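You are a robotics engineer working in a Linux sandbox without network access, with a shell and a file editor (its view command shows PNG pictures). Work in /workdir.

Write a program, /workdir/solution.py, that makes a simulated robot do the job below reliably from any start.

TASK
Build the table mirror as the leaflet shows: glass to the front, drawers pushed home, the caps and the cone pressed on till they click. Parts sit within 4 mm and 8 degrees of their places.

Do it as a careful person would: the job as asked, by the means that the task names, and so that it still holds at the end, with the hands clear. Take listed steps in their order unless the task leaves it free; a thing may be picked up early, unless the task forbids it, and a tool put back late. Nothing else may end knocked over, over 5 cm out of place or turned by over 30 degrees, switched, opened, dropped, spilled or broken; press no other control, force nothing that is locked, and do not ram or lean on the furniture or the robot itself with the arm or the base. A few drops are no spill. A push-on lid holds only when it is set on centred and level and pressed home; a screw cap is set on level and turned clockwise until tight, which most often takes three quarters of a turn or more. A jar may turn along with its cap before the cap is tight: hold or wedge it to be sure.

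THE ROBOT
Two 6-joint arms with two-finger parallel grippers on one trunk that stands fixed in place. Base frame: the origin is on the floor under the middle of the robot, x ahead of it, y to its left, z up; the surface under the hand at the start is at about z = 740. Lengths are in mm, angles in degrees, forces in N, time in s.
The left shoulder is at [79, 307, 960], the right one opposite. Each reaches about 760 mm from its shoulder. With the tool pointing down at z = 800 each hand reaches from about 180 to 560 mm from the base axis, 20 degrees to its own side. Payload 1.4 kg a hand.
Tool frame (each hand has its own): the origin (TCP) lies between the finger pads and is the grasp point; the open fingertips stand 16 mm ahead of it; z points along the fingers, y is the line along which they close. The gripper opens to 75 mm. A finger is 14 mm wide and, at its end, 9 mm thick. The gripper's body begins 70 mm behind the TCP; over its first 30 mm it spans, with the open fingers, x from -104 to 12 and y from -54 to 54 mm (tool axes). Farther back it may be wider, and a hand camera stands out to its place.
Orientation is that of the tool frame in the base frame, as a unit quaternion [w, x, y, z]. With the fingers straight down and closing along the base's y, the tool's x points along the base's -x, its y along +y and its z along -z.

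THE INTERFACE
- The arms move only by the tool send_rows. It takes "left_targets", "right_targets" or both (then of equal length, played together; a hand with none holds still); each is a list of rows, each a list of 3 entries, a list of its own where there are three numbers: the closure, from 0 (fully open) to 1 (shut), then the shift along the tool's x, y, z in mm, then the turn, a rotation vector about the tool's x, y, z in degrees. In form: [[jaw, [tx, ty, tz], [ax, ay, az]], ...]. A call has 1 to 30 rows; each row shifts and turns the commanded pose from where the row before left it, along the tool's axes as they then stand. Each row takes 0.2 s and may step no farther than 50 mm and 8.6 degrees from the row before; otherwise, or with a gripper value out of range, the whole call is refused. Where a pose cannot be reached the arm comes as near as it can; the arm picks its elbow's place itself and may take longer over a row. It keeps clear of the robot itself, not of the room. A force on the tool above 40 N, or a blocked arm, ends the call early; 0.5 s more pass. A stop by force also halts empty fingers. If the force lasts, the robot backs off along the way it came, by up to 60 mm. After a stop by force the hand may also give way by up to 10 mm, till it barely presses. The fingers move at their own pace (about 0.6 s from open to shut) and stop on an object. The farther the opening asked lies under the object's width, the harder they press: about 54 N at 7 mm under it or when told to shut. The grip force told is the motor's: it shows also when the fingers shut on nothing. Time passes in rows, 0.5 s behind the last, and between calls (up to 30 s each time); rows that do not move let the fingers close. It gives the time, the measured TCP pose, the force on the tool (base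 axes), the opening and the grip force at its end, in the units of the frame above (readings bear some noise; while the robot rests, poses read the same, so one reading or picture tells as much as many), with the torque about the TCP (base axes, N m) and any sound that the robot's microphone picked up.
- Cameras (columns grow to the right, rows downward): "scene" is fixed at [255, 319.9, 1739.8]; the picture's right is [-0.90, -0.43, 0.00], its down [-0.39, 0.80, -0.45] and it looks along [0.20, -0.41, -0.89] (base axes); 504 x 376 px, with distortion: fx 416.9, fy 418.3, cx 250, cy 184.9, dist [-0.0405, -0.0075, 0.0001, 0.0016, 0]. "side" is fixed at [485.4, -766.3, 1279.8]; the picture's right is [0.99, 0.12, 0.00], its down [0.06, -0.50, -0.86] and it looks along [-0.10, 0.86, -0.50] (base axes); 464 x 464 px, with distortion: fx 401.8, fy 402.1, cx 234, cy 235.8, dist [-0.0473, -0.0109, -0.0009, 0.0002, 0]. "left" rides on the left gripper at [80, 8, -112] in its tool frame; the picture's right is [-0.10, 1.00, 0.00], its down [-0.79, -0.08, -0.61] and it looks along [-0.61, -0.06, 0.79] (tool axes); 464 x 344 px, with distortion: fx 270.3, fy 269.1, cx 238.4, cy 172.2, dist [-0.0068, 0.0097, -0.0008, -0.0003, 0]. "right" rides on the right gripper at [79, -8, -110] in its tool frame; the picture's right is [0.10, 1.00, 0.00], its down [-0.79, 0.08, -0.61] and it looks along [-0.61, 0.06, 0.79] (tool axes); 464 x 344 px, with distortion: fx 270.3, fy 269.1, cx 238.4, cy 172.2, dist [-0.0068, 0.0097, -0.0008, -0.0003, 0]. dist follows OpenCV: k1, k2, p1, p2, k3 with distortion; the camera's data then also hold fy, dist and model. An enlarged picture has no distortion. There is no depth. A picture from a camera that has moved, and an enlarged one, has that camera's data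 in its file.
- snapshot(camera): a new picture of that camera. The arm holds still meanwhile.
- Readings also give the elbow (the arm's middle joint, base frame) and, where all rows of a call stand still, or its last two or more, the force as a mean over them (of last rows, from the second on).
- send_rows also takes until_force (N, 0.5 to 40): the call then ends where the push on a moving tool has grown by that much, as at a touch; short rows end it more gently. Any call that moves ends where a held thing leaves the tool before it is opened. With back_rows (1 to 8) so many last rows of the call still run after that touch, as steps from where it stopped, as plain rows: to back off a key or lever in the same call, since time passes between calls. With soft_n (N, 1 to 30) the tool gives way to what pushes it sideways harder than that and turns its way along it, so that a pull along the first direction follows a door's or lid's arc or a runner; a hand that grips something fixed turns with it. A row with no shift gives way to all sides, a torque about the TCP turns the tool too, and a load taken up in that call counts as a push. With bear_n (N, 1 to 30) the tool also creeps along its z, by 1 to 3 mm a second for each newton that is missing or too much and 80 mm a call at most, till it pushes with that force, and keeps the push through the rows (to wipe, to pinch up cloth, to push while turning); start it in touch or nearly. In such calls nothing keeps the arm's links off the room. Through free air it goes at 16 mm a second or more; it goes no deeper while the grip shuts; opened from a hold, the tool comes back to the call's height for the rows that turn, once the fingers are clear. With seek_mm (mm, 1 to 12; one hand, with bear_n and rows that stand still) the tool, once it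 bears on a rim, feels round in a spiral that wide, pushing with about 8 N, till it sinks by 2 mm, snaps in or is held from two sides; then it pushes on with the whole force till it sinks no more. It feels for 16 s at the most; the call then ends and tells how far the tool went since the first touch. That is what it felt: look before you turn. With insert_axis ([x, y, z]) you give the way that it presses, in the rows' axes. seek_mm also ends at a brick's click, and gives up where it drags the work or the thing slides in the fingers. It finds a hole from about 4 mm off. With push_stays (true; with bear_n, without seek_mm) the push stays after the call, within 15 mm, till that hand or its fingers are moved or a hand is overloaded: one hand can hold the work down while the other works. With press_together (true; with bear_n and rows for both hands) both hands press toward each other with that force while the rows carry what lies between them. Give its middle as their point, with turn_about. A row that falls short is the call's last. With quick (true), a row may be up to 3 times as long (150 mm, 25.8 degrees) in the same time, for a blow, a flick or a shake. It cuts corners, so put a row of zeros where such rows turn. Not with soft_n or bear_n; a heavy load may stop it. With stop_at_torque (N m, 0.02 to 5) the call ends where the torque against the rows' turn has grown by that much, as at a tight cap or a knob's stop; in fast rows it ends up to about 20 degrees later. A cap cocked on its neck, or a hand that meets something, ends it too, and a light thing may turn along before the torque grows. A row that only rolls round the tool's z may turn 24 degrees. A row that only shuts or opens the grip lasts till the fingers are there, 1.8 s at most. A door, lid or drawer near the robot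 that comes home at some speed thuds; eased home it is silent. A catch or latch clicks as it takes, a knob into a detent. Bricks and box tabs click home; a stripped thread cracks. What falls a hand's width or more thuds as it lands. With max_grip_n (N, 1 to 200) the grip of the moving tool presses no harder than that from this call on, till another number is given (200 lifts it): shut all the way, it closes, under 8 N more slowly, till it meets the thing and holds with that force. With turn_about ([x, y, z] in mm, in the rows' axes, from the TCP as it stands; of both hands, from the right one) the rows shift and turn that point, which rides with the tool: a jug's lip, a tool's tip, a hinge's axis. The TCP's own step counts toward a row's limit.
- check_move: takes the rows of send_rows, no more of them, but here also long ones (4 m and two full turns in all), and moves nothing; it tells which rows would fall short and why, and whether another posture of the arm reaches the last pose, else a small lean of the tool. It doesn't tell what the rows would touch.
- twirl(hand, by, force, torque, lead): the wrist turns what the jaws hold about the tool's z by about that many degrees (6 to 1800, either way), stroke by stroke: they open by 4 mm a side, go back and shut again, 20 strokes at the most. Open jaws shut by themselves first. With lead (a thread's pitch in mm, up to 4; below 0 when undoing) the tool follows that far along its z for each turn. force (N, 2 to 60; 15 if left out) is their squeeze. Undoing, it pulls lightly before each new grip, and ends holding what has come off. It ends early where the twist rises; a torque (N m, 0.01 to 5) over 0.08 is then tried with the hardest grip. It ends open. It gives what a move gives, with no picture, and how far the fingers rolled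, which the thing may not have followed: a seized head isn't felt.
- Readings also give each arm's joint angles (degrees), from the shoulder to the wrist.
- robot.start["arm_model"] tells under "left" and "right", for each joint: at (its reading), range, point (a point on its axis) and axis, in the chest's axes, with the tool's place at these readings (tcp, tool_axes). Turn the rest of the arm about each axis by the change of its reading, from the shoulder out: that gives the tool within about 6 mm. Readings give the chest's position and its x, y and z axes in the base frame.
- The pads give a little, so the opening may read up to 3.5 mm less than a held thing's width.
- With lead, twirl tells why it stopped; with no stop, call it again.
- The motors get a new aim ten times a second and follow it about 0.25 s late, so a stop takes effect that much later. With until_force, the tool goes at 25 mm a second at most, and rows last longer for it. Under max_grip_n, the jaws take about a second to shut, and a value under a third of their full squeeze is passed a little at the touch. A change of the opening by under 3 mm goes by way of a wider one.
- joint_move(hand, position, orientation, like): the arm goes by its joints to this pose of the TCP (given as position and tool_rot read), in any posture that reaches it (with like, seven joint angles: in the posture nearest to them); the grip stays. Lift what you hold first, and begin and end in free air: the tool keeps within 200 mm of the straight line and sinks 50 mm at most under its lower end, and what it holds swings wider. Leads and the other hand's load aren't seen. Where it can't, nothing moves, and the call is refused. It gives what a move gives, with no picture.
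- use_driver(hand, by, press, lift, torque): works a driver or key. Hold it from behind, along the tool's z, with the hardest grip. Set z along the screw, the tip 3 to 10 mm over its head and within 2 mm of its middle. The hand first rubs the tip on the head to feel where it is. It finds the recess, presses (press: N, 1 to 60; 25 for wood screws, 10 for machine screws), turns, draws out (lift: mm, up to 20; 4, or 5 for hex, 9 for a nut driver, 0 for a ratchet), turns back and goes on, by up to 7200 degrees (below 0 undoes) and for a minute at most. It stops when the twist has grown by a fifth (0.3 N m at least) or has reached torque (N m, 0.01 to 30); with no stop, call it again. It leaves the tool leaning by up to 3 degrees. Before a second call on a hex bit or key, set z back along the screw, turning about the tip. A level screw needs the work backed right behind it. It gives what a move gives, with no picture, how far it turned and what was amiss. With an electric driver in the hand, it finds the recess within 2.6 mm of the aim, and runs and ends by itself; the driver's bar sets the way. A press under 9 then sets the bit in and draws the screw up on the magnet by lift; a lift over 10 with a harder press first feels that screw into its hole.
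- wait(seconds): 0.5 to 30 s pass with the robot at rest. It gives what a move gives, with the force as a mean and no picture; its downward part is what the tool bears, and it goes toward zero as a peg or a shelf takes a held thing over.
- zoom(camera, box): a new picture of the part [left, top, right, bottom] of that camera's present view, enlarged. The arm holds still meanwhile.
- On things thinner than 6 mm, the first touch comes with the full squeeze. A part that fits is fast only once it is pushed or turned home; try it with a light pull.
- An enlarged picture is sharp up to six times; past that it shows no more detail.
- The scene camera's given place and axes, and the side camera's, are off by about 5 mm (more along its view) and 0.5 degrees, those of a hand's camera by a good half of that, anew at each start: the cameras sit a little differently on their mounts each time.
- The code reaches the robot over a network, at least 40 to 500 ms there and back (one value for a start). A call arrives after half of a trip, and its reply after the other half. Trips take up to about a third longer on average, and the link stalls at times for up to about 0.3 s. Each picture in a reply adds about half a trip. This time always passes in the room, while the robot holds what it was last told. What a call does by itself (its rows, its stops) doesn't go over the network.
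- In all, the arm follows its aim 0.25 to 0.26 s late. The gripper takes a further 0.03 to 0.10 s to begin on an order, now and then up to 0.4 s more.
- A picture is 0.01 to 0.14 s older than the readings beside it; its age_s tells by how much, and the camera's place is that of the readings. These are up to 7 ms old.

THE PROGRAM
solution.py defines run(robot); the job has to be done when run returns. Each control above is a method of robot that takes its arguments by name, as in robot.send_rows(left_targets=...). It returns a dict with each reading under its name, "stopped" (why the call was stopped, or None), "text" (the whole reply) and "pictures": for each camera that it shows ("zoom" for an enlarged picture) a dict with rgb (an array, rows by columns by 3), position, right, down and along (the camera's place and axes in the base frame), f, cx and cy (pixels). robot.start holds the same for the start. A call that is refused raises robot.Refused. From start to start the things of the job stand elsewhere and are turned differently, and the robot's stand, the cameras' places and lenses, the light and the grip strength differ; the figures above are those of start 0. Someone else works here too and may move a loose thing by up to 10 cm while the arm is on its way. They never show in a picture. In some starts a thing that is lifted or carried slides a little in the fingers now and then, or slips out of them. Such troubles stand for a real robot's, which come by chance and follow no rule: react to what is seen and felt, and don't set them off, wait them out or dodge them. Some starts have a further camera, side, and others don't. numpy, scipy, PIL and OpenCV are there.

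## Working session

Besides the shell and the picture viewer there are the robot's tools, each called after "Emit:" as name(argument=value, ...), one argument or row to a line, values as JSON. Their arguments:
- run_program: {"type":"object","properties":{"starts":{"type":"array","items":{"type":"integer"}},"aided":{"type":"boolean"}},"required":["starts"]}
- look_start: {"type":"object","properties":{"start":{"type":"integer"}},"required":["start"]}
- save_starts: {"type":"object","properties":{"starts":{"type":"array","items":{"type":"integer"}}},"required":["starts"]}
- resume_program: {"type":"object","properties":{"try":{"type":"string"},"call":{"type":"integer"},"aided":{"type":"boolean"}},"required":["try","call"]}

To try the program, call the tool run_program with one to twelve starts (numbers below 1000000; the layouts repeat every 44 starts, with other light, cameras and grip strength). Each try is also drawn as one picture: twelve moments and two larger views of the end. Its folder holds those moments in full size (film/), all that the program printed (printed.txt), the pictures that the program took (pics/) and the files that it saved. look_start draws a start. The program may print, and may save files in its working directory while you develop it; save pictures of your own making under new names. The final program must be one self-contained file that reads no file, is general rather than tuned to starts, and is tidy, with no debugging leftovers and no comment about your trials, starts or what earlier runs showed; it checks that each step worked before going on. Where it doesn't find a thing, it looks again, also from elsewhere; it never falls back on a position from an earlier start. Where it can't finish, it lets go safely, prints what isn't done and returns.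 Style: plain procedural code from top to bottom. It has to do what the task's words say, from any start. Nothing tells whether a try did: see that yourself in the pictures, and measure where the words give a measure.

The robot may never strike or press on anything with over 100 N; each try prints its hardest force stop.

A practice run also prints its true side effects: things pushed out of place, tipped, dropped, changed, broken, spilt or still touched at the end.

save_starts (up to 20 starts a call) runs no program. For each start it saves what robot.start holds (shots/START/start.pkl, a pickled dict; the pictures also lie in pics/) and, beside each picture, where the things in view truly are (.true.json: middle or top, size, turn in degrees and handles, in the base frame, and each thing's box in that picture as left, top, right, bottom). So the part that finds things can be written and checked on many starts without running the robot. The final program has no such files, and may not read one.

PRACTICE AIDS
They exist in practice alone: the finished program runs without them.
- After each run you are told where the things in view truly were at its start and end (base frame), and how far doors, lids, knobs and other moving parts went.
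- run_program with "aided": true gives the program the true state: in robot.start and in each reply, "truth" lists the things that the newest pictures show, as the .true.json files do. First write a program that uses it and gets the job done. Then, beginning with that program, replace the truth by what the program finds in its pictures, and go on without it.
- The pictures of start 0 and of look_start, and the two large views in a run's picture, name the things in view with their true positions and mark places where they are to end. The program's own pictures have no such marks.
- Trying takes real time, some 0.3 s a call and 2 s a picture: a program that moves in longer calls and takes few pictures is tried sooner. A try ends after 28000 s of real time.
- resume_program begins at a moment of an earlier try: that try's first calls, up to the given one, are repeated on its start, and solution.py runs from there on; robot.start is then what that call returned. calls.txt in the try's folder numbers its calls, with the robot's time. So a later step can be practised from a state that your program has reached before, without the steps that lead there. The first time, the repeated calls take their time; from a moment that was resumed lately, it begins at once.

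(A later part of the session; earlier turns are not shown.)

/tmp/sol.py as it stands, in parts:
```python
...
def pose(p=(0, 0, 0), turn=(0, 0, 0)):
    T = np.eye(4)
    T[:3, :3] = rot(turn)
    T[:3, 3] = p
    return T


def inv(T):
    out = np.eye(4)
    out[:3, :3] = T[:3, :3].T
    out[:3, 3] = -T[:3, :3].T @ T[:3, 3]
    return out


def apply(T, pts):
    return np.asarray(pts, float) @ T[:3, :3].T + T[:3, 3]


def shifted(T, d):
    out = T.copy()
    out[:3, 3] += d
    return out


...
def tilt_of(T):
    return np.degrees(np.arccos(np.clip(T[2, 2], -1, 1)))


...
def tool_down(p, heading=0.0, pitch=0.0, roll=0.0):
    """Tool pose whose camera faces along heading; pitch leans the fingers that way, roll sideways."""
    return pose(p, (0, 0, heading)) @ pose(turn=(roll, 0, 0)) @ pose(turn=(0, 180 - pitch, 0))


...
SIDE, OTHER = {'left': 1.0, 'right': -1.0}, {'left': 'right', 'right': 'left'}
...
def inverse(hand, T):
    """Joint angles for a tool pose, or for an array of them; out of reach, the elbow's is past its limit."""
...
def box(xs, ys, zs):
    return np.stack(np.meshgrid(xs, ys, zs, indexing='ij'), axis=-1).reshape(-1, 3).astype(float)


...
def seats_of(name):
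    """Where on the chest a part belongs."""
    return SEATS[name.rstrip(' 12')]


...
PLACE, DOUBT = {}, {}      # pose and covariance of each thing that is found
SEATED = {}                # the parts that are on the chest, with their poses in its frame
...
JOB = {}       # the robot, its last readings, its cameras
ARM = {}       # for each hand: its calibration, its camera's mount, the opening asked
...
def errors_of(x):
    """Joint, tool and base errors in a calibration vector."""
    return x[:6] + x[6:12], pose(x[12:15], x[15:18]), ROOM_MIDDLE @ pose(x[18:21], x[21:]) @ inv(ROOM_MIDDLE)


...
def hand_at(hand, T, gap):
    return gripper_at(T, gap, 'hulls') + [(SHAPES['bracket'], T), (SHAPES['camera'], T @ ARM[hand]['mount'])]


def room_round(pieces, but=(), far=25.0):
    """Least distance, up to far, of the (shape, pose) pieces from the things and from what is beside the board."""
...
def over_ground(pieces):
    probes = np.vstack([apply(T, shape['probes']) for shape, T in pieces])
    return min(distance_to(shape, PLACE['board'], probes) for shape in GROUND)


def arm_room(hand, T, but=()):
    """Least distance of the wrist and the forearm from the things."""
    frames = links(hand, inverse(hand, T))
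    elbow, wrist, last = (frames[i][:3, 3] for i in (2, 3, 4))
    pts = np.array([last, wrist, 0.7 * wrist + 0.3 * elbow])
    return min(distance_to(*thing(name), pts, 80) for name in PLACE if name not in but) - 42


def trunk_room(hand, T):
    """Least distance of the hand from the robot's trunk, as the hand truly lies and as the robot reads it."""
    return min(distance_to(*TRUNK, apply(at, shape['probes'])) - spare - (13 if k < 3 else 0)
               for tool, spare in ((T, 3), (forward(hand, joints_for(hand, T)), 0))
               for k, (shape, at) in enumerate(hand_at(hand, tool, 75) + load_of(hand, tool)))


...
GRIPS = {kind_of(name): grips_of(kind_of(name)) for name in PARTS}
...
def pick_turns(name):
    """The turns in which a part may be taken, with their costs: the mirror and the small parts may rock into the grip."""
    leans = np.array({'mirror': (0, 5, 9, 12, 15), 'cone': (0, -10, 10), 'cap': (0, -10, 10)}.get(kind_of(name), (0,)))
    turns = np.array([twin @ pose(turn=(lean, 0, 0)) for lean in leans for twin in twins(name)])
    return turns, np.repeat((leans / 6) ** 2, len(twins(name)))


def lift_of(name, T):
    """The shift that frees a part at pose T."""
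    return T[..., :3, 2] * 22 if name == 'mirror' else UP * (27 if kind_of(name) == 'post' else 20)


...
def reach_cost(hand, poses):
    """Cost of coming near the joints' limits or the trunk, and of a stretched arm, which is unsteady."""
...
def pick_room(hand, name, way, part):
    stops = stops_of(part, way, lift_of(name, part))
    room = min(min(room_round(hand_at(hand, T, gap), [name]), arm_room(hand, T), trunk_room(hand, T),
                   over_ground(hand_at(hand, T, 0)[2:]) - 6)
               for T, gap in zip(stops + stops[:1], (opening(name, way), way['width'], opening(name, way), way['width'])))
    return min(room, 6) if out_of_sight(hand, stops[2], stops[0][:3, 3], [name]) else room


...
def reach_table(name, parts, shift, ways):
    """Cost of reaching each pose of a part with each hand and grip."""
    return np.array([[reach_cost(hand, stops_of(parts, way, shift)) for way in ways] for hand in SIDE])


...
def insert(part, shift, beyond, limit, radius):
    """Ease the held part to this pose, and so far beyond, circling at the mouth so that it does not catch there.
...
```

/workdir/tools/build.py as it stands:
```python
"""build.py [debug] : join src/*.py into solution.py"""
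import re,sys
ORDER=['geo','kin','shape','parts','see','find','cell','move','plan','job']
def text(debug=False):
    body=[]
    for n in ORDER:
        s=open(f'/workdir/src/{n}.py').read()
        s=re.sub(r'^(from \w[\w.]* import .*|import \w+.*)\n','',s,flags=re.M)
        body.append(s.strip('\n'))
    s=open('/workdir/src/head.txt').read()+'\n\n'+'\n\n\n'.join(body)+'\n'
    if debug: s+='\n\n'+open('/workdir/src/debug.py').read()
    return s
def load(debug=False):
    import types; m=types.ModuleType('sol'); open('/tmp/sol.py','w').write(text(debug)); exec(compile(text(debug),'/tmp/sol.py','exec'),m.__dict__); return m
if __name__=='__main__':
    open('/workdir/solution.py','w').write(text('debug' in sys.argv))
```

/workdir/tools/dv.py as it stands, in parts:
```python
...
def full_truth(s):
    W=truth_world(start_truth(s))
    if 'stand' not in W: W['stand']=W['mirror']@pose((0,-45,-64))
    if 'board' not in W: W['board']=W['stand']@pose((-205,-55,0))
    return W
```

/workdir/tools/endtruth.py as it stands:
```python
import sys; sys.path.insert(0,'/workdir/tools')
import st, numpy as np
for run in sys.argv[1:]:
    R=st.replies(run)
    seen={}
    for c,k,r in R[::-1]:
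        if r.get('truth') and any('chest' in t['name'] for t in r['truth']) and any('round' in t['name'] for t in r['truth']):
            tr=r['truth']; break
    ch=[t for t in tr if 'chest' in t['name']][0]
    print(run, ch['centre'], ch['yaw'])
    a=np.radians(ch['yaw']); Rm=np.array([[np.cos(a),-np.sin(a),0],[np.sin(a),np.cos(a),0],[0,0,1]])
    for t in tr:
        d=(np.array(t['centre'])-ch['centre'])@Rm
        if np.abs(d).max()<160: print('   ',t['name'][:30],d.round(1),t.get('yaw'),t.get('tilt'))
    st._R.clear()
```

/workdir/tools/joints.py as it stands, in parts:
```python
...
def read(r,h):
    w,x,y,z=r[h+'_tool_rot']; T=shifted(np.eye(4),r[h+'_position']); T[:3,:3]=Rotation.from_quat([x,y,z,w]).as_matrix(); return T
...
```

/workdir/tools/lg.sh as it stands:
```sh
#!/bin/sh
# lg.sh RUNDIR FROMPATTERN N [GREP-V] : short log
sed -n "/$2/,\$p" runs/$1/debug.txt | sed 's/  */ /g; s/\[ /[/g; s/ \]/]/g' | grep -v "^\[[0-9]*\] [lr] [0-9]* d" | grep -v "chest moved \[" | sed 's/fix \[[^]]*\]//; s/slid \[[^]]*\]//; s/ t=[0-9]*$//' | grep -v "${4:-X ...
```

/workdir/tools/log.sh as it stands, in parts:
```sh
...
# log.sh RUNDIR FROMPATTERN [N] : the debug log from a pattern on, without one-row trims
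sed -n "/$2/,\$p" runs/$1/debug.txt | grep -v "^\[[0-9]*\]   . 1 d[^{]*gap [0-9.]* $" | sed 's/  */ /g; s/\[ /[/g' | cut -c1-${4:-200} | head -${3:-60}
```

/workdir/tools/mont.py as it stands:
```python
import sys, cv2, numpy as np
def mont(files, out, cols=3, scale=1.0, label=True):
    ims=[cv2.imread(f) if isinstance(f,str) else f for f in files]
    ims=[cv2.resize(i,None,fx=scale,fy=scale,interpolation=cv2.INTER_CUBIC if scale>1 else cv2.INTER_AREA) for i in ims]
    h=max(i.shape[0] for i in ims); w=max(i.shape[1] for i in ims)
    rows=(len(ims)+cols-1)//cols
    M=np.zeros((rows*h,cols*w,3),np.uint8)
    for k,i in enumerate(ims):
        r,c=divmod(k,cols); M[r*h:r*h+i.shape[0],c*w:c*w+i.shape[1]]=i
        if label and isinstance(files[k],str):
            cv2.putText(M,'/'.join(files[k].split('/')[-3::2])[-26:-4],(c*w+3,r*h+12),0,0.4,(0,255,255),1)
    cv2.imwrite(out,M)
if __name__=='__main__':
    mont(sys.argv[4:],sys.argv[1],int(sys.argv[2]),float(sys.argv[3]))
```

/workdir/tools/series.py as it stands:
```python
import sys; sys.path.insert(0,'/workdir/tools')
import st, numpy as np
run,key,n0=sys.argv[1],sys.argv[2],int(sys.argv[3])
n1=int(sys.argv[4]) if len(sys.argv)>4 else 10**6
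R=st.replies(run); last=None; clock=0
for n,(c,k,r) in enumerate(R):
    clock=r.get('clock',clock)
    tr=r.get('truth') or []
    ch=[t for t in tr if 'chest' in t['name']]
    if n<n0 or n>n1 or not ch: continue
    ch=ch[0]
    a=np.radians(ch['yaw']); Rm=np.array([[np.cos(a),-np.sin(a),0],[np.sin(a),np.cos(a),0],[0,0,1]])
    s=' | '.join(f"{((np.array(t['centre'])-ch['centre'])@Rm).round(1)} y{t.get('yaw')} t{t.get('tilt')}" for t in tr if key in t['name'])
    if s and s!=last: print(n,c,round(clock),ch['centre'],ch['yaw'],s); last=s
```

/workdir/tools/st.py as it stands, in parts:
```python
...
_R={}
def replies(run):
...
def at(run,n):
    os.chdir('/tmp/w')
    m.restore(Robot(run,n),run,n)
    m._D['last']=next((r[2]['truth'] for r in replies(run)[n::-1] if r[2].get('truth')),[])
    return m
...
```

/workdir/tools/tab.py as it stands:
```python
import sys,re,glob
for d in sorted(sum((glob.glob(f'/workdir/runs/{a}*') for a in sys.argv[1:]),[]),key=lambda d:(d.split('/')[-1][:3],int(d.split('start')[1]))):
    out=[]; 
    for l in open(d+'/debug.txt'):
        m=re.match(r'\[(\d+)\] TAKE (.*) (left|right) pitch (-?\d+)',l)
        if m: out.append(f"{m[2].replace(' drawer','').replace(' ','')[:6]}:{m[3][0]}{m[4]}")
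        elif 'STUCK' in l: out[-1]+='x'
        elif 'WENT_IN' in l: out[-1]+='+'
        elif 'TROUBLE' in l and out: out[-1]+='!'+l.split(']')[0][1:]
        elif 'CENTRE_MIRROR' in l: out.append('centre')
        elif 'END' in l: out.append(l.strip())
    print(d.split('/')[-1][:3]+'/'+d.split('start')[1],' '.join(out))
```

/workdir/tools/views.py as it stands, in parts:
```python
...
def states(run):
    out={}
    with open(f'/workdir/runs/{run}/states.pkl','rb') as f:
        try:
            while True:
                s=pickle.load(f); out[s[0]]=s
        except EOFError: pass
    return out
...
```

```bash
cd /workdir; export OMP_NUM_THREADS=1; python3 tools/tab.py 026; python3 tools/endtruth.py 026_start1 026_start3 026_start13 026_start15 026_start17 026_start18 2>&1 | cut -c1-260; grep -B8 -A3 "TROUBLE the hand met" runs/026_start18/debug.txt | sed 's/  */ /g' | cut -c1-260
```

```text
026/1 dish:l22 chest:l12 pink:l24+ green:l18+ purple:l15 purple:r24+ cone:l12+ dish:l12+ post2:l24+ post1:l24x+ mirror:r45x+ cap1:l22+ cap2:l22+ [540] END t=1222 cpu=101
026/3 dish:l12 chest:l24 pink:l30+ green:l15 green:l24+ purple:l15 purple:r30+ cone:r12+ dish:l12+ post1:l36+ post2:r24+ mirror:r45+ cap1:r22+ cap2:l22+ [489] END t=1164 cpu=88
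026/13 dish:l12!43 dish:l44 chest:r12 green:l15 green:l24+ purple:l15 purple:l24+ pink:l15 pink:r30+ cone:r12+ dish:l12x+ post2:l24+ post1:r24+ mirror:r45+ cap1:r22x+ cap2:l22+ [553] END t=1326 cpu=101
026/14 chest:r24!42 chest:r24 green:l24+ pink:l15 pink:l30+ purple:l18+ cone:r12+!273 chest:l36 chest:l36!324 chest:l12 chest:l12!375 chest:l12 chest:l12!426 chest:l12 chest:l12!477 [493] END t=1495 cpu=163
026/15 chest:l24 pink:l24+ purple:l24+ green:l18+ cone:r12+ dish:l12+ post2:l24+ post1:r24+ mirror:r56x+ cap2:l30+ cap1:l22+ [451] END t=1011 cpu=85
026/16 chest:r12 pink:l12+!86!98!104!110!116 [128] END t=285 cpu=45
026/17 dish:r37 chest:l24 pink:l24+ purple:r30+ green:l30+ cone:r12xxxxxxxx!390 dish:r22!405 dish:r22 cone:r12xxxxxxxx!603 cone:r3+ dish:r30+ post1:r24x+ post2:r24+ mirror:r30+ cap2:r22+ cap1:r30+!887 centre mirror:r30 [917] END t=2272 cpu=185
026/18 chest:r12 purple:l24+ green:l30+ pink:l30+ cone:r12+ dish:l44!247 dish:l44xx+ post1:r24+ post2:r24+ mirror:r15+ cap1:r44+ cap2:r22xx+ [539] END t=1371 cpu=110
026_start1 [463.0, 91.0, 785.0] -95.0
    cream drawer chest [0. 0. 0.] -95.0 0
    green mini drawer [-64.5  -8.7  -8. ] -95.0 0
    pink mini drawer [ 0.6 -7.  -8. ] -95.0 0
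    purple mini drawer [63.8 -6.5 -8. ] -95.0 0
    gold mirror post [-74.5  25.6  68. ] -95.0 0
    gold mirror post [74.  26.5 68. ] -95.0 0
    round pink mirror [ -2.4  26.9 100. ] -94.0 0
    blue earring dish [-39.4 -19.5  23. ] 2.0 0
    white post cap [ 74.   26.5 125. ] -27.0 0
    white post cap [-74.5  25.6 125. ] -69.0 0
    yellow ring cone [ 50.1 -21.7  40. ] 80.0 0
026_start3 [466.0, 4.0, 785.0] -92.0
    cream drawer chest [0. 0. 0.] -92.0 0
    green mini drawer [-64.8  -8.3  -8. ] -92.0 0
    pink mini drawer [ 0.2 -7.  -8. ] -92.0 0
    purple mini drawer [64.3 -8.8 -8. ] -94.0 0
    gold mirror post [-73.   26.5  68. ] -92.0 0
    gold mirror post [74.2 25.6 68. ] -92.0 0
    round pink mirror [ -0.9  26.  100. ] -92.0 0
    blue earring dish [-39.3 -19.4  23. ] 87.0 0
    white post cap [ 74.2  25.6 125. ] -35.0 0
    white post cap [-73.   26.5 125. ] -65.0 0
    yellow ring cone [ 50.8 -22.2  40. ] -30.0 0
026_start13 [457.0, 39.0, 785.0] -92.0
    cream drawer chest [0. 0. 0.] -92.0 0
    green mini drawer [-64.8  -8.3  -8. ] -93.0 0
    pink mini drawer [ 0.2 -7.  -8. ] -92.0 0
    purple mini drawer [64.3 -8.8 -8. ] -93.0 0
    gold mirror post [-74.   26.4  68. ] -92.0 0
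    gold mirror post [74.2 25.6 68. ] -92.0 0
    round pink mirror [ -0.9  26.  100. ] -92.0 0
    blue earring dish [-39.3 -20.4  23. ] -130.0 0
    white post cap [ 74.2  25.6 125. ] -111.0 0
    white post cap [-74.   26.4 125. ] -64.0 0
    yellow ring cone [ 49.8 -22.3  40. ] -169.0 0
026_start15 [475.0, 76.0, 785.0] -88.0
    cream drawer chest [0. 0. 0.] -88.0 0
    green mini drawer [-64.3  -7.8  -8. ] -89.0 0
    pink mini drawer [-0.2 -7.  -8. ] -90.0 0
    purple mini drawer [62.8 -8.2 -8. ] -88.0 0
    gold mirror post [-74.1  27.6  68. ] -88.0 0
    gold mirror post [73.9 25.4 68. ] -88.0 0
    round pink mirror [ -2.1  27.1 100. ] -89.0 0
    blue earring dish [-39.7 -18.6  23. ] 130.0 0
    white post cap [ 73.9  25.4 125. ] -58.0 0
    white post cap [-74.1  27.6 125. ] -163.0 0
    yellow ring cone [ 49.3 -21.7  40. ] -148.0 0
026_start17 [468.0, -51.0, 785.0] -89.0
    cream drawer chest [0. 0. 0.] -89.0 0
    green mini drawer [-64.1  -6.9  -8. ] -90.0 0
    pink mini drawer [-1.1 -7.  -8. ] -90.0 0
    purple mini drawer [62.9 -7.1 -8. ] -90.0 0
    gold mirror post [73.5 25.7 68. ] -90.0 0
    gold mirror post [-74.5  27.3  68. ] -89.0 0
    round pink mirror [ -2.5  26.  100. ] -89.0 0
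    blue earring dish [-41.3 -18.3  23. ] -9.0 0
    white post cap [ 73.5  25.7 125. ] 45.0 0
    white post cap [-74.5  27.3 125. ] -14.0 0
    yellow ring cone [ 49.6 -21.9  40. ] -43.0 0
026_start18 [445.0, -100.0, 785.0] -129.0
    cream drawer chest [0. 0. 0.] -129.0 0
    green mini drawer [-65.4  -6.6  -8. ] -129.0 0
    pink mini drawer [-1.4 -6.3 -8. ] -129.0 0
    purple mini drawer [63.9 -7.4 -8. ] -130.0 0
    gold mirror post [73.1 25.7 68. ] 51.0 0
    gold mirror post [-74.   26.3  68. ] 51.0 0
    round pink mirror [ -2.2  26.5 100. ] -129.0 0
    blue earring dish [-39.7 -19.3  23. ] -8.0 0
    white post cap [ 73.1  25.7 125. ] -113.0 0
    white post cap [-74.   26.3 125. ] -53.0 0
    yellow ring cone [ 50.3 -22.3  40. ] 141.0 0
[240] r 20 d[-178.2 -301.6 110.9] p[ 152.3 -364.9 997.9] F[ 0.3 -0.3 1. ] gap 33.7 
[241] l 13 d[ 216.9 -145.8 -145.8] p[588.5 -22.1 812.3] F[ 3.2 -1.7 -0.9] gap 63.9 
[243] LOOK l dish found fix [-3.4 0.7 -6.4] m 514/627 0.57(0.80,0.59,68)
[243] dish moved MUCH [-0.5 -1.4 1.5 1.5 6.9 -0. ] inchest [-144.5 99.9 -0.9] r[ -0.1 0.5 129. ] err [ 0.7 2.4 -1. ] ttilt 0
[244] l 12 d[12.3 -4.3 6. ] p[603.8 -28. 818.2] F[-2.2 0.9 -0.4] gap 63.9 
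[246] LOOK l dish found fix [-4.6 -2.8 -0.1] m 563/704 0.46(0.65,0.59,76)
[246] dish moved [ 0.5 -1.5 -0.2 -0.2 0.1 0. ] inchest [-143.6 101.2 -1.2] r[ -0.3 0.3 129. ] err [ 1.6 3.7 -1.2] ttilt 0
[247] l 6 d[ 5.2 -25.3 -26.8] {'until_force': 18} p[613.7 -42.5 815.8] F[-0.2 0.4 -0.7] gap 63.9 {'stopped': 'stopped in row 6 (left hand): the force on the tool passed its limit at 45 N (the readings are from after the stop); the commanded pose is now the mea
[247] TROUBLE the hand met something on its way to the dish
[247] RECOVER t=492
[248] r 0 d0 {'seconds': 1.0} p[ 152.3 -365. 997.9] F[ 0.1 -1.1 0.3] gap 33.7 {'stops so far': '1, the hardest at 45 N'}
[249] l 1 d[0. 0. 0.] p[614.5 -42.8 820.3] F[ 3.6 -0.2 -1.1] gap 63.9 {'stops so far': '1, the hardest at 45 N'}
```

```bash
cd /workdir; export OMP_NUM_THREADS=1; python3 - <<'E'
import sys; sys.path.insert(0,'tools')
import st, numpy as np, cv2, json
from dv import full_truth
m=st.at('026_start14',275)
for h in m.SIDE: print(h,m.errors_of(m.ARM[h]['x'])[0])
print(m.PLACE['dish'][:3,3], m.tilt_of(m.PLACE['dish']), m.JOB['elbow room'], m.apply(m.inv(m.PLACE['board']),m.PLACE['dish'][:3,3]))
for pitch in (0,22,37,44,50,56,62):
    out=[]
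    for lim in (24,36,44):
        r=max(r for r in range(300,800,2) if m.inverse('left',m.tool_down((60+r,300,762),0,pitch))[2]>lim); out.append(r)
    T=m.tool_down((400,100,748+21),0,pitch)@m.pose((0,0,-3))
    print(pitch,out, 'ground',round(m.over_ground(m.hand_at('left',T,60)[2:]),1))
ways=m.GRIPS['dish']; turns,tc=m.pick_turns('dish'); starts=m.PLACE['dish']@turns
tab=m.reach_table('dish',starts,m.lift_of('dish',starts),ways)
print(tab.min(axis=2))
i=tab[0,-1].argmin(); print(m.pick_room('left','dish',ways[-1],starts[i]))
for s in range(20):
    W=full_truth(s); p=W['dish'][:3,3]; b=m.apply(m.inv(W['board']),p)
    print(s,p.round(),b.round(),round(min(np.hypot(p[0]-60,p[1]-300),np.hypot(p[0]-60,p[1]+300))), W['board'][:2,3].round())
print(st.replies('026_start14')[0][2]['arm_model']['left'])
E
```

```text
left [-0.9   1.04 -0.17  1.24 -1.38  0.51]
right [-0.72  0.5  -0.17 -1.99 -1.68 -1.86]
[646.25 113.63 744.57] 21.882955998947246 (np.float64(-335.6246195656138), np.float64(205.86893536604336)) [-168.09  154.56   -2.2 ]
0 [488, 480, 472] ground 40.0
22 [580, 574, 564] ground 40.0
37 [642, 634, 626] ground 40.0
44 [668, 660, 652] ground 40.0
50 [688, 682, 674] ground 30.1
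56 [708, 700, 692] ground 28.8
62 [722, 714, 706] ground 26.6
[[inf inf inf inf inf inf inf inf]
 [inf inf inf inf inf inf inf inf]]
8.47009798410736
0 [373. -65. 748.] [ -5. -99.   0.] 391 [472. -68.]
1 [382.   3. 748.] [76. -0.  0.] 438 [389.  79.]
2 [701. 305. 740.] [-301.  206.   -8.] 641 [480.  15.]
3 [285. -75. 748.] [ 65. -91.   0.] 318 [378. -13.]
4 [584. 226. 745.] [-183.  159.   -3.] 529 [425.  43.]
5 [311.  86. 748.] [-57. -75.   0.] 330 [385.  28.]
6 [278.  15. 747.] [  35. -155.   -1.] 359 [435.  39.]
7 [442. 199. 748.] [-157.   25.    0.] 395 [417.  42.]
8 [619.  18. 740.] [-84. 195.  -8.] 626 [425. -69.]
9 [528. 140. 748.] [-148.  112.    0.] 495 [413.  -6.]
10 [433. -30. 748.] [ 90. -52.   0.] 460 [485.  60.]
11 [602. -46. 748.] [29. 72.  0.] 599 [531. -15.]
12 [578.  62. 748.] [-152.   43.    0.] 570 [535. -90.]
13 [531. 130. 747.] [-111.  154.   -1.] 501 [373.  24.]
14 [642. 112. 746.] [-165.  157.   -2.] 612 [488. -56.]
15 [538. 233. 748.] [-152.  105.    0.] 483 [436.  79.]
16 [462. -41. 748.] [ 50. 149.   0.] 478 [313.   9.]
17 [388. -18. 748.] [-24. -76.   0.] 433 [464. -42.]
18 [612. -47. 748.] [-32. 146.   0.] 607 [467. -82.]
19 [515. 186. 748.] [-176.  130.    0.] 469 [385.  10.]
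{'at': [-20.35, 5.75, 0.0, 96.37, 77.83, 90.55, -20.23], 'range': [[-148.0, 173.0], [-88.0, 118.0], [0.0, 0.0], [2.0, 175.0], [-88.0, 88.0], [2.0, 178.0], [-118.0, 118.0]], 'point': [[60.0, 300.0, -40.9], [78.8, 306.9, 0.0], [78.8, 306.9, 0.0], [103.6, 316.1, 262.7], [339.9, 403.8, 269.9], [377.0, 417.6, 195.9], [339.9, 404.2, 160.6]], 'axis': [[0.0, 0.0, -1.0], [-0.3478, 0.9376, 0.0], [0.0, 0.0, 0.0], [-0.3478, 0.9376, 0.0], [-0.3478, 0.9376, 0.0], [0.9376, 0.3478, 0.0009], [0.0026, -0.0094, 1.0]], 'slides': [False, False, False, False, False, False, False], 'tcp': [295.6, 405.3, 29.7], 'tool_axes': [[-1.0, -0.0021, 0.0025], [-0.0021, 1.0, 0.0094], [-0.0026, 0.0094, -1.0]]}
```

```bash
cd /workdir; export OMP_NUM_THREADS=1; python3 - <<'E'
import sys; sys.path.insert(0,'tools')
import st, numpy as np, cv2, json
m=st.at('026_start16',98)
globals().update({k:v for k,v in vars(m).items() if not k.startswith('__')})
name='pink drawer'
print(SEATED[name][:3,3], PLACE['chest'][:3,3], [errors_of(ARM[h]['x'])[0] for h in SIDE],[ARM[h]['x'][18:21] for h in SIDE])
home = PLACE['chest'] @ seats_of(name)[0]
for aside, pitch, lean in [(0, 54, 0), *box((-90, -65, 65, 90), (0, 18, 34), (0, 15, 30))]:
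    G = pose((0, 0, 17), (lean, 0, 0)) @ tool_down((0, 0, 0), 90 + aside, pitch) @ pose((0, 0, -11))
    G = shifted(G, (0, -13 - apply(G, box((-7, 7), (-10, 10), (7, 15)))[:, 1].max(), 0))
    stops = [home @ shifted(G, (0, 3, 0))] + [PLACE[name] @ shifted(G, (0, -14, z)) for z in (0, 25)]
    for hand in SIDE:
        c=reach_cost(hand,stops)
        if np.isfinite(c):
            print(aside,pitch,lean,hand,round(float(c),1),'home',round(room_round(hand_at(hand, stops[0], 0), [name]),1),
              np.array([[room_round(hand_at(hand, T, 0)[2:]), trunk_room(hand, T), arm_room(hand, T), over_ground(hand_at(hand, T, 0)[2:]) - 6,room_round(hand_at(hand, T, 0)[:2], ['chest', *SEATED])] for T in stops]).min(axis=0))
E
sh tools/lg.sh 026_start16 "TAKE pink" 40 | grep -E "lag|WENT|MEAS|held" | tail -8
```

```text
[  0.5 -92.4   8. ] [378.3  37.3 748. ] [array([-0.3,  0.5,  0. ,  0.9, -0.6,  0.9]), array([-0.7,  0.5, -0.3, -1.6, -1. , -0.9])] [array([ 11.6, -13.3,   0.7]), array([ -2.9, -11.2,   0.9])]
-90.0 0.0 0.0 left 1.6 home 2.8 [25.  -6.8 38.  34.  25. ]
-90.0 18.0 0.0 left 1.3 home 2.3 [25. -7. 38. 34. 25.]
-90.0 34.0 0.0 left 0.8 home 1.1 [25.  -6.5 38.  34.  24.2]
-65.0 0.0 0.0 left 2.6 home -6.1 [25.  -6.8 38.  34.  25. ]
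65.0 0.0 0.0 left 5.2 home -6.2 [25.  -4.9 38.  34.  20.1]
65.0 0.0 0.0 right 2.6 home -6.2 [25.   0.2 38.  34.  20.1]
90.0 0.0 0.0 right 1.7 home 2.8 [25.   1.2 38.  34.  15.2]
90.0 18.0 0.0 right 1.4 home 2.3 [25.   0.3 38.  34.  25. ]
90.0 34.0 0.0 right 0.9 home 1.1 [23.6  0.1 38.  34.  25. ]
[76] held pink drawer  inchest [1.3 -144. 14.3] r[0.3 -0.1 0.2] err [-0.6 0.4 0.5] ttilt 1
[77] ACROSS r 0.75(0.84,0.85,412) 0.69(0.79,0.82,142) held pink drawer by [-0.3 0. 0.3 -0.2 0. -0.1] inchest [0.8 -144. 15.1] r[0.1 -0.1 0.1] err [-1. -0.5 1.1] ttilt 1
[78] lag [-0.5 -0.1 -0.7]
[79] lag [-0.7 -0.7 -0.2]
[80] lag [-0.5 -1.2 -1.]
[81] lag [-0.6 -1.3 -0.8]
[81] WENT_IN pink drawer []
[86] MEASURE pink drawer True 0.76(0.85,0.86,533) off [0.6 -48.6 0.1] inchest [0.5 -92.4 8.] r[6.5 0.1 -0.2] err [-0.5 -0.1 1.2] ttilt 6
```

```bash
cd /workdir; export OMP_NUM_THREADS=1; sh tools/lg.sh 026_start17 "TAKE cone" 150 | grep -E "TAKE|MEASURE|STUCK|WENT|TROUBLE|ACROSS|lag|CENTRE|held" | head -42; python3 tools/series.py 026_start17 cone 255 330
```

```text
[236] TAKE cone right pitch 12 w 23.8 cost 0.7
[248] held cone  inchest [47.9 -21.9 118.1] r[0.2 -0.4 75.3] err [0.1 0.5 -1.3] ttilt 2
[252] held cone  inchest [51. -22.1 76.] r[-0.3 -1.2 74.9] err [0.8 0.3 -0.4] ttilt 2
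[253] ACROSS l 0.66(0.74,0.83,456) 0.85(0.93,0.88,29) held cone by [0.1 -0.8 1.2 -0.1 -0.2 -0.] inchest [51. -22.9 77.2] r[-0.5 -1.3 74.9] err [0.7 -0.5 0.8] ttilt 2
[257] held cone  inchest [51.5 -20.5 62.1] r[-0.2 -0.9 75.1] err [0.4 -1. 0.7] ttilt 2
[258] ACROSS l 0.67(0.76,0.84,456) 0.87(0.96,0.87,26) held cone by [0. -0.2 0.2 -0. -0.1 -0.] inchest [51.5 -20.7 62.3] r[-0.3 -1. 75.1] err [0.4 -1.1 0.9] ttilt 2
[262] held cone  inchest [50.6 -21.6 64.6] r[0.3 -0.3 74.9] err [-0.2 -1.1 0.2] ttilt 1
[263] ACROSS l 0.68(0.76,0.85,456) 0.87(0.95,0.88,27) held cone by [0. -0.1 0.1 -0. -0.1 -0.] inchest [50.6 -21.7 64.7] r[0.2 -0.3 74.9] err [-0.2 -1.2 0.3] ttilt 1
[264] lag [1.2 0.5 -1.7]
[265] lag [0.8 0.4 -3.8]
[266] lag [0.6 0.5 -4.9]
[267] lag [1.6 1. -6.5]
[268] lag [1.4 0.9 -8.2]
[268] STUCK cone []
[272] held cone  inchest [49.7 -21.5 66.3] r[-0. 0.3 74.9] err [0. 0.3 0.9] ttilt 2
[273] ACROSS l 0.68(0.76,0.85,455) 0.87(0.95,0.88,27) held cone by [0. -0. 0.2 -0. -0.1 -0.] inchest [49.7 -21.5 66.5] r[-0.1 0.3 74.9] err [0. 0.2 1.1] ttilt 2
[277] held cone  inchest [49.8 -21.9 67.2] r[0.1 0.3 74.9] err [0.2 -0.2 0.8] ttilt 2
[278] ACROSS l 0.68(0.76,0.85,461) 0.85(0.93,0.88,28) held cone by [0. 0. -0.1 -0. -0.1 -0.] inchest [49.8 -21.8 67.2] r[0. 0.3 74.9] err [0.2 -0.2 0.8] ttilt 2
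[279] lag [1.2 0.4 -0.4]
[280] lag [0.4 0.4 -3.5]
[281] lag [0.2 0.1 -4.3]
[282] lag [0.6 0.5 -6.2]
[283] lag [0.2 0.6 -7.7]
[283] STUCK cone []
[287] held cone  inchest [50.3 -22.6 68.] r[0.1 -0.1 75.4] err [-0.5 -1. 0.6] ttilt 1
[288] ACROSS l 0.68(0.76,0.84,467) 0.85(0.93,0.88,28) held cone by [0. -0.2 0.2 -0.1 -0.1 -0.] inchest [50.3 -22.8 68.2] r[-0. -0.1 75.4] err [-0.5 -1.1 0.8] ttilt 1
[292] held cone  inchest [50.1 -23.1 65.6] r[0.1 -0.1 75.] err [-0.6 -0.5 0.2] ttilt 1
[293] ACROSS l 0.68(0.77,0.84,459) 0.85(0.94,0.86,27) held cone by [0. -0.2 0.3 0. -0. -0.] inchest [50.2 -23.3 66.] r[0.1 -0.1 75.] err [-0.6 -0.7 0.6] ttilt 1
[294] lag [-0.1 -1.2 -0.8]
[295] lag [0.2 -1.4 -3.3]
[296] lag [0.3 -1.3 -5.]
[297] lag [0.1 -1.1 -6.5]
[298] lag [-0. -1. -8.1]
[298] STUCK cone []
[302] held cone  inchest [49.7 -22.8 66.] r[-0.1 -0.4 75.] err [-0.2 -0.3 0.6] ttilt 1
[303] ACROSS l 0.67(0.76,0.84,461) 0.85(0.93,0.88,28) held cone by [0. -0. 0.1 -0. -0.1 -0.] inchest [49.7 -22.8 66.1] r[-0.1 -0.4 75.] err [-0.2 -0.3 0.7] ttilt 1
[307] held cone  inchest [48.3 -20.4 68.1] r[0.3 -0.1 75.] err [-0.5 -1. 0.7] ttilt 1
[308] ACROSS l 0.66(0.75,0.83,457) 0.83(0.92,0.86,28) held cone by [0. -0.2 0.2 -0.1 -0.1 -0.] inchest [48.3 -20.6 68.2] r[0.2 -0.1 75.] err [-0.5 -1.2 0.8] ttilt 1
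[312] held cone  inchest [50.7 -19.1 63.6] r[0.2 0.1 74.9] err [-0.1 -0.7 0.2] ttilt 1
[313] ACROSS l 0.68(0.77,0.84,448) 0.87(0.95,0.87,26) held cone by [0. -0.1 0.2 -0. -0.1 -0.] inchest [50.7 -19.2 63.8] r[0.1 0.1 74.9] err [-0.1 -0.8 0.4] ttilt 1
[314] lag [0.9 -0.4 -6.1]
[314] STUCK cone []
255 snapshot 380 [468.0, -51.0, 785.0] -89.0 [ 50.7 -19.9  50. ] y-180.0 t2
256 snapshot 380 [468.0, -51.0, 785.0] -89.0 [ 50.7 -19.9  49. ] y-180.0 t2
259 send_rows 384 [468.0, -51.0, 785.0] -89.0 [ 50.6 -20.9  52. ] y-180.0 t1
264 send_rows 392 [468.0, -51.0, 785.0] -89.0 [ 49.6 -20.9  41. ] y-180.0 t2
265 send_rows 393 [469.0, -51.0, 785.0] -89.0 [ 49.6 -21.9  40. ] y-180.0 t2
267 send_rows 395 [469.0, -51.0, 785.0] -89.0 [ 49.6 -21.9  40. ] y-180.0 t1
269 send_rows 398 [469.0, -51.0, 785.0] -89.0 [ 49.6 -21.9  53. ] y-180.0 t2
274 send_rows 402 [469.0, -51.0, 785.0] -89.0 [ 49.6 -21.9  54. ] y-180.0 t2
279 send_rows 410 [468.0, -51.0, 785.0] -89.0 [ 49.6 -20.9  41. ] y-179.0 t1
280 send_rows 411 [468.0, -51.0, 785.0] -89.0 [ 49.6 -20.9  40. ] y-179.0 t1
284 send_rows 416 [468.0, -51.0, 785.0] -89.0 [ 50.6 -21.9  55. ] y-179.0 t1
289 send_rows 420 [468.0, -51.0, 785.0] -89.0 [ 50.6 -22.9  53. ] y-180.0 t1
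294 send_rows 428 [468.0, -51.0, 785.0] -89.0 [ 49.6 -21.9  40. ] y-180.0 t1
299 send_rows 434 [468.0, -51.0, 785.0] -89.0 [ 49.6 -22.9  53. ] y-180.0 t1
304 send_rows 437 [468.0, -51.0, 785.0] -89.0 [ 48.6 -20.9  55. ] y-180.0 t1
305 snapshot 437 [468.0, -51.0, 785.0] -89.0 [ 48.7 -19.9  55. ] y-180.0 t1
309 send_rows 441 [468.0, -51.0, 785.0] -89.0 [ 50.7 -18.9  51. ] y-180.0 t1
314 send_rows 448 [468.0, -51.0, 785.0] -89.0 [ 50.7 -17.9  48. ] y-180.0 t2
315 send_rows 450 [468.0, -51.0, 785.0] -89.0 [ 51.7 -18.9  54. ] y-180.0 t2
320 send_rows 454 [468.0, -51.0, 785.0] -89.0 [ 49.6 -21.9  53. ] y-180.0 t1
325 send_rows 461 [468.0, -51.0, 785.0] -89.0 [ 47.7 -18.8  48. ] y-180.0 t1
326 send_rows 463 [468.0, -51.0, 785.0] -89.0 [ 48.7 -19.9  53. ] y-180.0 t2
328 snapshot 463 [468.0, -51.0, 785.0] -89.0 [ 48.7 -19.9  54. ] y-180.0 t2
```

```bash
cd /workdir; export OMP_NUM_THREADS=1; grep -E "^\[(26[4-9]|27[9]|28[0-3])\]   [lr] " runs/026_start17/debug.txt | sed 's/  */ /g' | cut -c1-150; echo; for r in runs/026_start* runs/025_start*; do grep -B3 -E "WENT_IN (cone|cap)" $r/debug.txt | grep -E "snap'}|lag" | sed 's/  */ /g; s/ d\[[^]]*\]//; s/ p\[[^]]*\]//; s/{.*//; s/gap [0-9.]*//' | tr '\n' ' ' | sed 's/\[ /[/g' | cut -c1-330; echo; done
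```

```text
[264] r 25 d[ 0.1 0.6 -12.2] p[445.3 -95.5 821.7] F[-1.6 -0.8 0.8] gap 22.5 
[265] r 2 d[ 0. 0.1 -3.7] p[445.4 -95.9 820.1] F[-1. -0.4 5.9] gap 22.5 
[266] r 1 d[-0. 0. -2.] p[445.3 -96. 819.1] F[-2.2 -0.6 10. ] gap 22.5 
[267] r 1 d[ 0. 0. -2.] p[444.8 -95. 818.8] F[ 0.4 0. 15.1] gap 22.5 
[268] r 1 d[ 0. 0. -2.] p[444.9 -95.2 818.5] F[-0.2 0.6 15.2] gap 22.5 
[269] r 7 d[ 0.1 -0.3 26.6] p[445.4 -95.4 833.5] F[-2.1 -0.8 -1.1] gap 22.5 
[279] r 25 d[ 0.2 -0.1 -14.6] p[445. -94.6 820.5] F[-1.7 -1.2 2.4] gap 22.5 
[280] r 2 d[ 0. 0. -3.7] p[445. -95.4 819.9] F[1.3 0.7 7.4] gap 22.5 
[281] r 1 d[ 0. 0. -2.] p[445.3 -95.6 818.7] F[-2.4 -1.5 10.9] gap 22.5 
[282] r 1 d[ 0. 0. -2.] p[444.9 -95.2 818.6] F[-0.1 0. 14.3] gap 22.5 
[283] r 1 d[ 0. 0. -2.] p[444.8 -95.6 818.1] F[ 0.4 0.4 19.9] gap 22.5 

[290] l 25 F[-1.8 1.1 2.1]   [290] lag [0.3 0.4 -0.5] [490] lag [0.3 0.8 -2.5] [491] l 2 F[-1.6 1.3 3. ]   [491] lag [0.2 0.4 -3.9] [525] lag [-0.3 -0.2 -0.2] [526] l 2 F[0. -0.7 9.7]   [526] lag [-0.2 0.6 -3.7] 

[311] lag [-0.1 -0.3 -1.2] [312] r 2 F[0.4 0.5 6.5]   [312] lag [-0.4 -0.1 -3. ] [509] r 25 F[-1.1 -0.6 0.4]   [509] lag [-1.1 0.4 0.7] [538] lag [-0.5 -1. -2.1] [539] l 2 F[2.1 0.5 8.5]   [539] lag [-0.8 -1.4 -4.8] 

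[268] r 25 F[-0.2 -0.2 2. ]   [268] lag [-0.3 0.3 -0.1] 

[217] lag [0.6 0.4 -0.8] [218] r 2 F[-2.9 -2.5 5. ]   [218] lag [-0.1 0.6 -2.7] [406] lag [-0.4 -0.5 -1.6] [407] l 2 F[1.6 -0.6 6. ]   [407] lag [-0.6 -0.3 -3.9] [436] lag [0.2 -0.8 -0.3] [437] l 2 F[0.4 0.8 7.4]   [437] lag [0.2 0.4 -3.3] 


[636] r 24 F[-1.4 -1. 4.5]   [636] lag [-0.2 0.7 -0.2] [827] lag [-0.9 -0.4 -2.2] [828] r 2 F[1.6 -0.7 7.3]   [828] lag [-0.5 0.6 -3.9] [870] lag [-1.1 -0. -1.1] [871] r 2 F[0.6 0. 6.2]   [871] lag [-0.7 0.2 -4.5] 

[234] r 26 F[-1.5 0. -1. ]   [234] lag [0.1 0.2 -0.7] [461] lag [1.5 -0.5 0.4] [520] lag [0.3 -0.1 -0.3] [521] lag [1.6 -1. -4. ] 

[273] r 25 F[-4.5 -2. 0.6]   [273] lag [-0.4 -0.5 0.3] [438] lag [-0.7 -1. -0.3] [439] r 2 F[0.4 -0.5 8.6]   [439] lag [-0.8 -0.6 -3.5] [472] lag [-3. -2.6 -10.8] [473] l 1 F[-0.4 0.6 6.8]   [473] lag [-1.7 -0.8 -6.4] 

[292] lag [0. 0.2 -0.5] [293] r 2 F[0.5 0.3 7.5]   [293] lag [-0.4 0.5 -3.3] [499] lag [-0.3 -0.8 -1.6] [500] r 2 F[-1.4 -2.1 4.1]   [500] lag [-0.2 -0.5 -3.3] 

[280] r 25 F[-2.1 -0.6 2.8]   [280] lag [-0.2 0.2 -0.1] 

[214] r 25 F[-2.1 -1.2 1.8]   [214] lag [1. 0.5 0.1] [463] lag [-0.2 -0. -0.3] [464] r 2 F[0.8 -0.4 7.5]   [464] lag [1. -0.8 -3.8] [525] lag [-0.4 0.3 0.1] [526] r 2 F[2.2 1.7 5.9]   [526] lag [0.5 -0.5 -2.4] 

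[218] r 25 F[-2.2 -0.1 -0.9]   [218] lag [-0. 0.4 -0.5] 

[193] r 25 F[-1.3 -0.6 1.3]   [193] lag [-0.2 0.5 -0.7] [349] lag [0.6 0. -0.1] [350] r 2 F[0.2 0.1 10.8]   [350] lag [-0.7 0. -3.1] [381] lag [1. 0.8 -1.6] [382] l 2 F[0.7 -1.7 5.2]   [382] lag [0.9 -0.4 -3.8] 

[264] r 25 F[-0.6 -1.1 -0.7]   [264] lag [0.4 0.5 0. ] [492] lag [0.4 1.8 -3.1] [493] r 2 F[0.5 -0.7 4.2]   [493] lag [-0.2 1.4 -3.5] [523] lag [-0.7 -1.8 -3.8] [524] l 2 F[0.9 -0.5 4.8]   [524] lag [0.1 0.4 -3.8] 

[248] lag [0.4 0.2 -0.8] [249] r 2 F[-3.4 -1.5 4.4]   [249] lag [0.1 0.4 -3. ] [414] lag [-0.5 0.2 0.2] [415] r 2 F[1.7 -0.5 7. ]   [415] lag [0.3 0.3 -2.8] [444] lag [0.3 -0. 0.1] [445] l 2 F[-0.8 0.1 7.4]   [445] lag [-0.2 0.2 -3.4] 

[274] lag [0.1 0.4 -0.8] [275] r 2 F[-0.8 -0.5 5.9]   [275] lag [-0. 0.8 -3. ] [436] lag [0. 0.3 -1.1] [437] r 2 F[1.9 -0.4 8.3]   [437] lag [0.8 0.4 -3.6] [469] lag [0.1 0.3 -2.6] [470] r 2 F[0.6 0.1 2.3]   [470] lag [-0.5 -0.6 -3.7] 
```

```bash
cd /workdir; export OMP_NUM_THREADS=1; python3 - <<'E'
import sys,glob; sys.path.insert(0,'tools')
import st, numpy as np
def rel(tr,key):
    ch=[t for t in tr if 'chest' in t['name']]; c=[t for t in tr if key in t['name']]
    if not ch or not c: return None
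    ch=ch[0]; c=c[0]; a=np.radians(ch['yaw']); Rm=np.array([[np.cos(a),-np.sin(a),0],[np.sin(a),np.cos(a),0],[0,0,1]])
    return f"{((np.array(c['centre'])-ch['centre'])@Rm).round(1)} y{(c['yaw']-ch['yaw'])%360:.0f} t{c['tilt']}"
for d in sorted(glob.glob('/workdir/runs/02[56]_*')):
    run=d.split('/')[-1]; R=st.replies(run)
    ns=[n for n,(c,k,r) in enumerate(R) if 'snap' in str(r.get('heard'))]
    if ns: print(run,ns[0],R[ns[0]][2].get('heard'),rel(R[ns[0]-1][2].get('truth',[]),'cone'),'->',rel(R[ns[0]][2]['truth'],'cone'))
    if run=='026_start17':
        for n,(c,k,r) in enumerate(R):
            if c=='send_rows' and 236<n<640 and r['right_force'][2]>13: print('  ',n,rel(r['truth'],'cone'),r['right_force'],r['right_moment'],r['right_gripper_force'])
        print([t for t in R[266][2]['truth'] if 'cone' in t['name']])
    st._R.clear()
E
```

```text
025_start10 293 snap [ 49. -22.  41.] y30 t1 -> [ 50. -22.  40.] y30 t0
025_start11 280 snap [ 49.8 -21.3  54. ] y359 t1 -> [ 50.8 -22.2  40. ] y359 t0
025_start12 214 snap [ 48.7 -22.9  52. ] y270 t1 -> [ 50.5 -21.6  40. ] y270 t0
025_start2 218 snap [ 49.4 -22.8  54. ] y281 t0 -> [ 50.2 -22.2  40. ] y281 t0
025_start4 193 snap [ 49.  -22.2  51. ] y281 t0 -> [ 50.4 -21.9  40. ] y281 t0
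025_start6 264 snap [ 49.7 -22.6  53. ] y281 t1 -> [ 49.6 -21.6  40. ] y282 t1
025_start7 249 snap [ 51. -21.  41.] y256 t1 -> [ 51. -21.  40.] y256 t1
025_start9 275 snap [ 50. -23.  41.] y30 t0 -> [ 50. -23.  40.] y30 t0
026_start1 290 snap [ 49.9 -19.7  51. ] y175 t1 -> [ 50.  -20.7  40. ] y175 t1
026_start13 312 snap [ 49.8 -22.3  41. ] y283 t0 -> [ 49.8 -22.3  40. ] y283 t0
026_start14 268 snap [ 49.9 -22.   52. ] y269 t1 -> [ 49.9 -22.   40. ] y270 t1
026_start15 218 snap [ 49.6 -20.9  41. ] y301 t0 -> [ 49.3 -21.7  40. ] y300 t0
026_start17 636 snap [ 49.6 -20.9  50. ] y45 t0 -> [ 49.6 -21.9  40. ] y45 t0
   267 [ 49.6 -21.9  40. ] y269 t1 [0.4, 0.0, 15.1] [-0.27, 0.14, 0.01] 37.5
   268 [ 49.6 -21.9  40. ] y269 t1 [-0.2, 0.6, 15.2] [-0.29, 0.15, -0.05] 37.5
   282 [ 49.6 -20.9  40. ] y270 t1 [-0.1, 0.0, 14.3] [-0.24, 0.17, 0.01] 37.7
   283 [ 49.6 -20.9  40. ] y270 t1 [0.4, 0.4, 19.9] [-0.34, 0.18, -0.03] 37.8
   297 [ 49.6 -21.9  40. ] y269 t1 [0.6, -0.1, 13.7] [-0.25, 0.12, 0.0] 37.2
   298 [ 49.6 -21.9  40. ] y269 t1 [0.9, 0.2, 17.9] [-0.35, 0.18, -0.02] 37.5
   343 [ 50.6 -21.9  40. ] y269 t2 [1.3, 0.7, 13.3] [-0.25, 0.15, -0.01] 37.3
   344 [ 50.6 -21.9  40. ] y269 t2 [0.1, 0.9, 14.8] [-0.28, 0.16, -0.01] 37.6
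   345 [ 50.6 -21.9  40. ] y269 t2 [-0.2, 1.8, 19.2] [-0.3, 0.18, -0.02] 38.0
   377 [ 51.7 -17.9  48. ] y269 t2 [-3.0, -1.5, 13.8] [0.01, 0.07, -0.01] 37.7
   470 [ 49.6 -20.9  41. ] y239 t1 [1.4, 0.6, 14.0] [-0.2, 0.11, -0.05] 37.6
   471 [ 49.6 -20.9  41. ] y239 t1 [-2.1, -1.5, 14.8] [-0.18, 0.13, -0.03] 37.2
   472 [ 49.6 -21.9  41. ] y239 t1 [1.1, 0.2, 18.4] [-0.31, 0.13, 0.0] 37.5
   492 [ 49.6 -21.9  41. ] y240 t2 [-1.5, -0.5, 14.9] [-0.18, 0.07, -0.05] 37.2
   506 [ 49.6 -21.9  41. ] y239 t1 [1.1, 0.1, 15.0] [-0.21, 0.15, 0.02] 37.3
   507 [ 49.6 -22.9  40. ] y239 t1 [0.6, 0.6, 17.7] [-0.26, 0.19, -0.05] 37.6
   537 [ 49.6 -21.9  40. ] y240 t1 [-3.2, -1.6, 13.4] [-0.19, 0.12, -0.03] 37.7
   538 [ 49.6 -21.9  40. ] y240 t1 [1.4, -0.4, 18.1] [-0.27, 0.16, -0.02] 37.7
   557 [ 50.6 -21.9  41. ] y240 t2 [-0.5, 0.5, 16.4] [-0.24, 0.12, -0.01] 37.4
   558 [ 50.6 -21.9  41. ] y240 t2 [0.1, -0.1, 19.9] [-0.34, 0.21, -0.01] 37.1
   574 [ 49.6 -24.9  48. ] y240 t1 [-2.4, -0.7, 13.3] [0.0, -0.04, 0.01] 37.0
[{'name': 'yellow ring cone', 'centre': [448.0, -101.0, 825.0], 'size': [24.0, 24.0, 50.0], 'yaw': -180.0, 'tilt': 2, 'foot_top_z': [800.0, 851.0]}]
026_start18 234 snap [ 48.9 -22.2  50. ] y270 t2 -> [ 50.4 -20.9  40. ] y270 t1
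026_start3 273 snap [ 49.8 -22.3  53. ] y62 t1 -> [ 49.8 -22.3  40. ] y62 t0
```

```bash
cd /workdir; export OMP_NUM_THREADS=1; python3 - <<'E'
import sys,glob,re; sys.path.insert(0,'tools')
import st, numpy as np, pickle
m=st.m
for d in sorted(glob.glob('/workdir/runs/02[56]_*')):
    run=d.split('/')[-1]
    ev=[(int(a),b,c) for a,b,c in re.findall(r'\[(\d+)\] (WENT_IN|STUCK) (cone|dish|cap)',open(d+'/debug.txt').read())]
    S={}
    with open(d+'/states.pkl','rb') as f:
        try:
            while True:
                s=pickle.load(f); S[s[0]]=s[3]
        except EOFError: pass
    out=[]; last=None
    for n,b,c in ev:
        H=S[n-1]
        if not H: continue
        tips=m.apply(m.inv(H['T']),m.box((-7,7),(0,),(16,)))[:,2].min()
        nom=[w for w in m.GRIPS[c] if w['pitch']==H['way']['pitch']][0]
        key=(c,H['way']['pitch'],b)
        if key!=last: out.append(f"{c}{H['way']['pitch']}{'+' if b[0]=='W' else 'x'}{tips:.1f}/{m.apply(nom['G'],m.box((-7,7),(0,),(16,)))[:,2].min():.1f}")
        last=key
    print(run,*out)
E
```

```text
025_start10 cone12+2.9/1.8 dish12+3.5/5.3 cap22+0.6/0.8
025_start11 cone3+-0.3/2.7 dish44x0.3/6.8
025_start12 cone12+1.7/1.8 dish22+2.9/4.8 cap-5+1.2/1.9 cap22x0.9/0.8 cap22+2.2/0.8
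025_start2 cone12+0.1/1.8 dish44x1.1/6.8
025_start4 cone12+0.1/1.8 dish37+3.6/5.9 cap12+1.3/1.3 cap30+1.4/0.7
025_start6 cone12+0.4/1.8 dish12+5.4/5.3 cap22+0.0/0.8
025_start7 cone12+0.9/1.8 dish12+3.9/5.3 cap30+0.5/0.7 cap22+-1.2/0.8
025_start9 cone12+1.3/1.8 dish12+3.7/5.3 cap22+-0.2/0.8 cap30+-0.5/0.7
026_start1 cone12+1.0/1.8 dish12+3.5/5.3 cap22+-1.8/0.8
026_start13 cone12+0.3/1.8 dish12x3.3/5.3 dish12+3.4/5.3 cap22x0.4/0.8 cap22+0.2/0.8
026_start14 cone12+1.3/1.8
026_start15 cone12+1.6/1.8 dish12+3.5/5.3 cap30+1.6/0.7 cap22+-0.4/0.8
026_start16
026_start17 cone12x-0.1/1.8 cone3+1.1/2.7 dish30+3.7/5.3 cap22+2.1/0.8 cap30+-0.8/0.7
026_start18 cone12+1.2/1.8 dish44x0.4/6.8 dish44+0.6/6.8 cap44+0.6/1.3 cap22x0.1/0.8 cap22+0.6/0.8
026_start3 cone12+2.0/1.8 dish12+4.6/5.3 cap22+1.8/0.8
```

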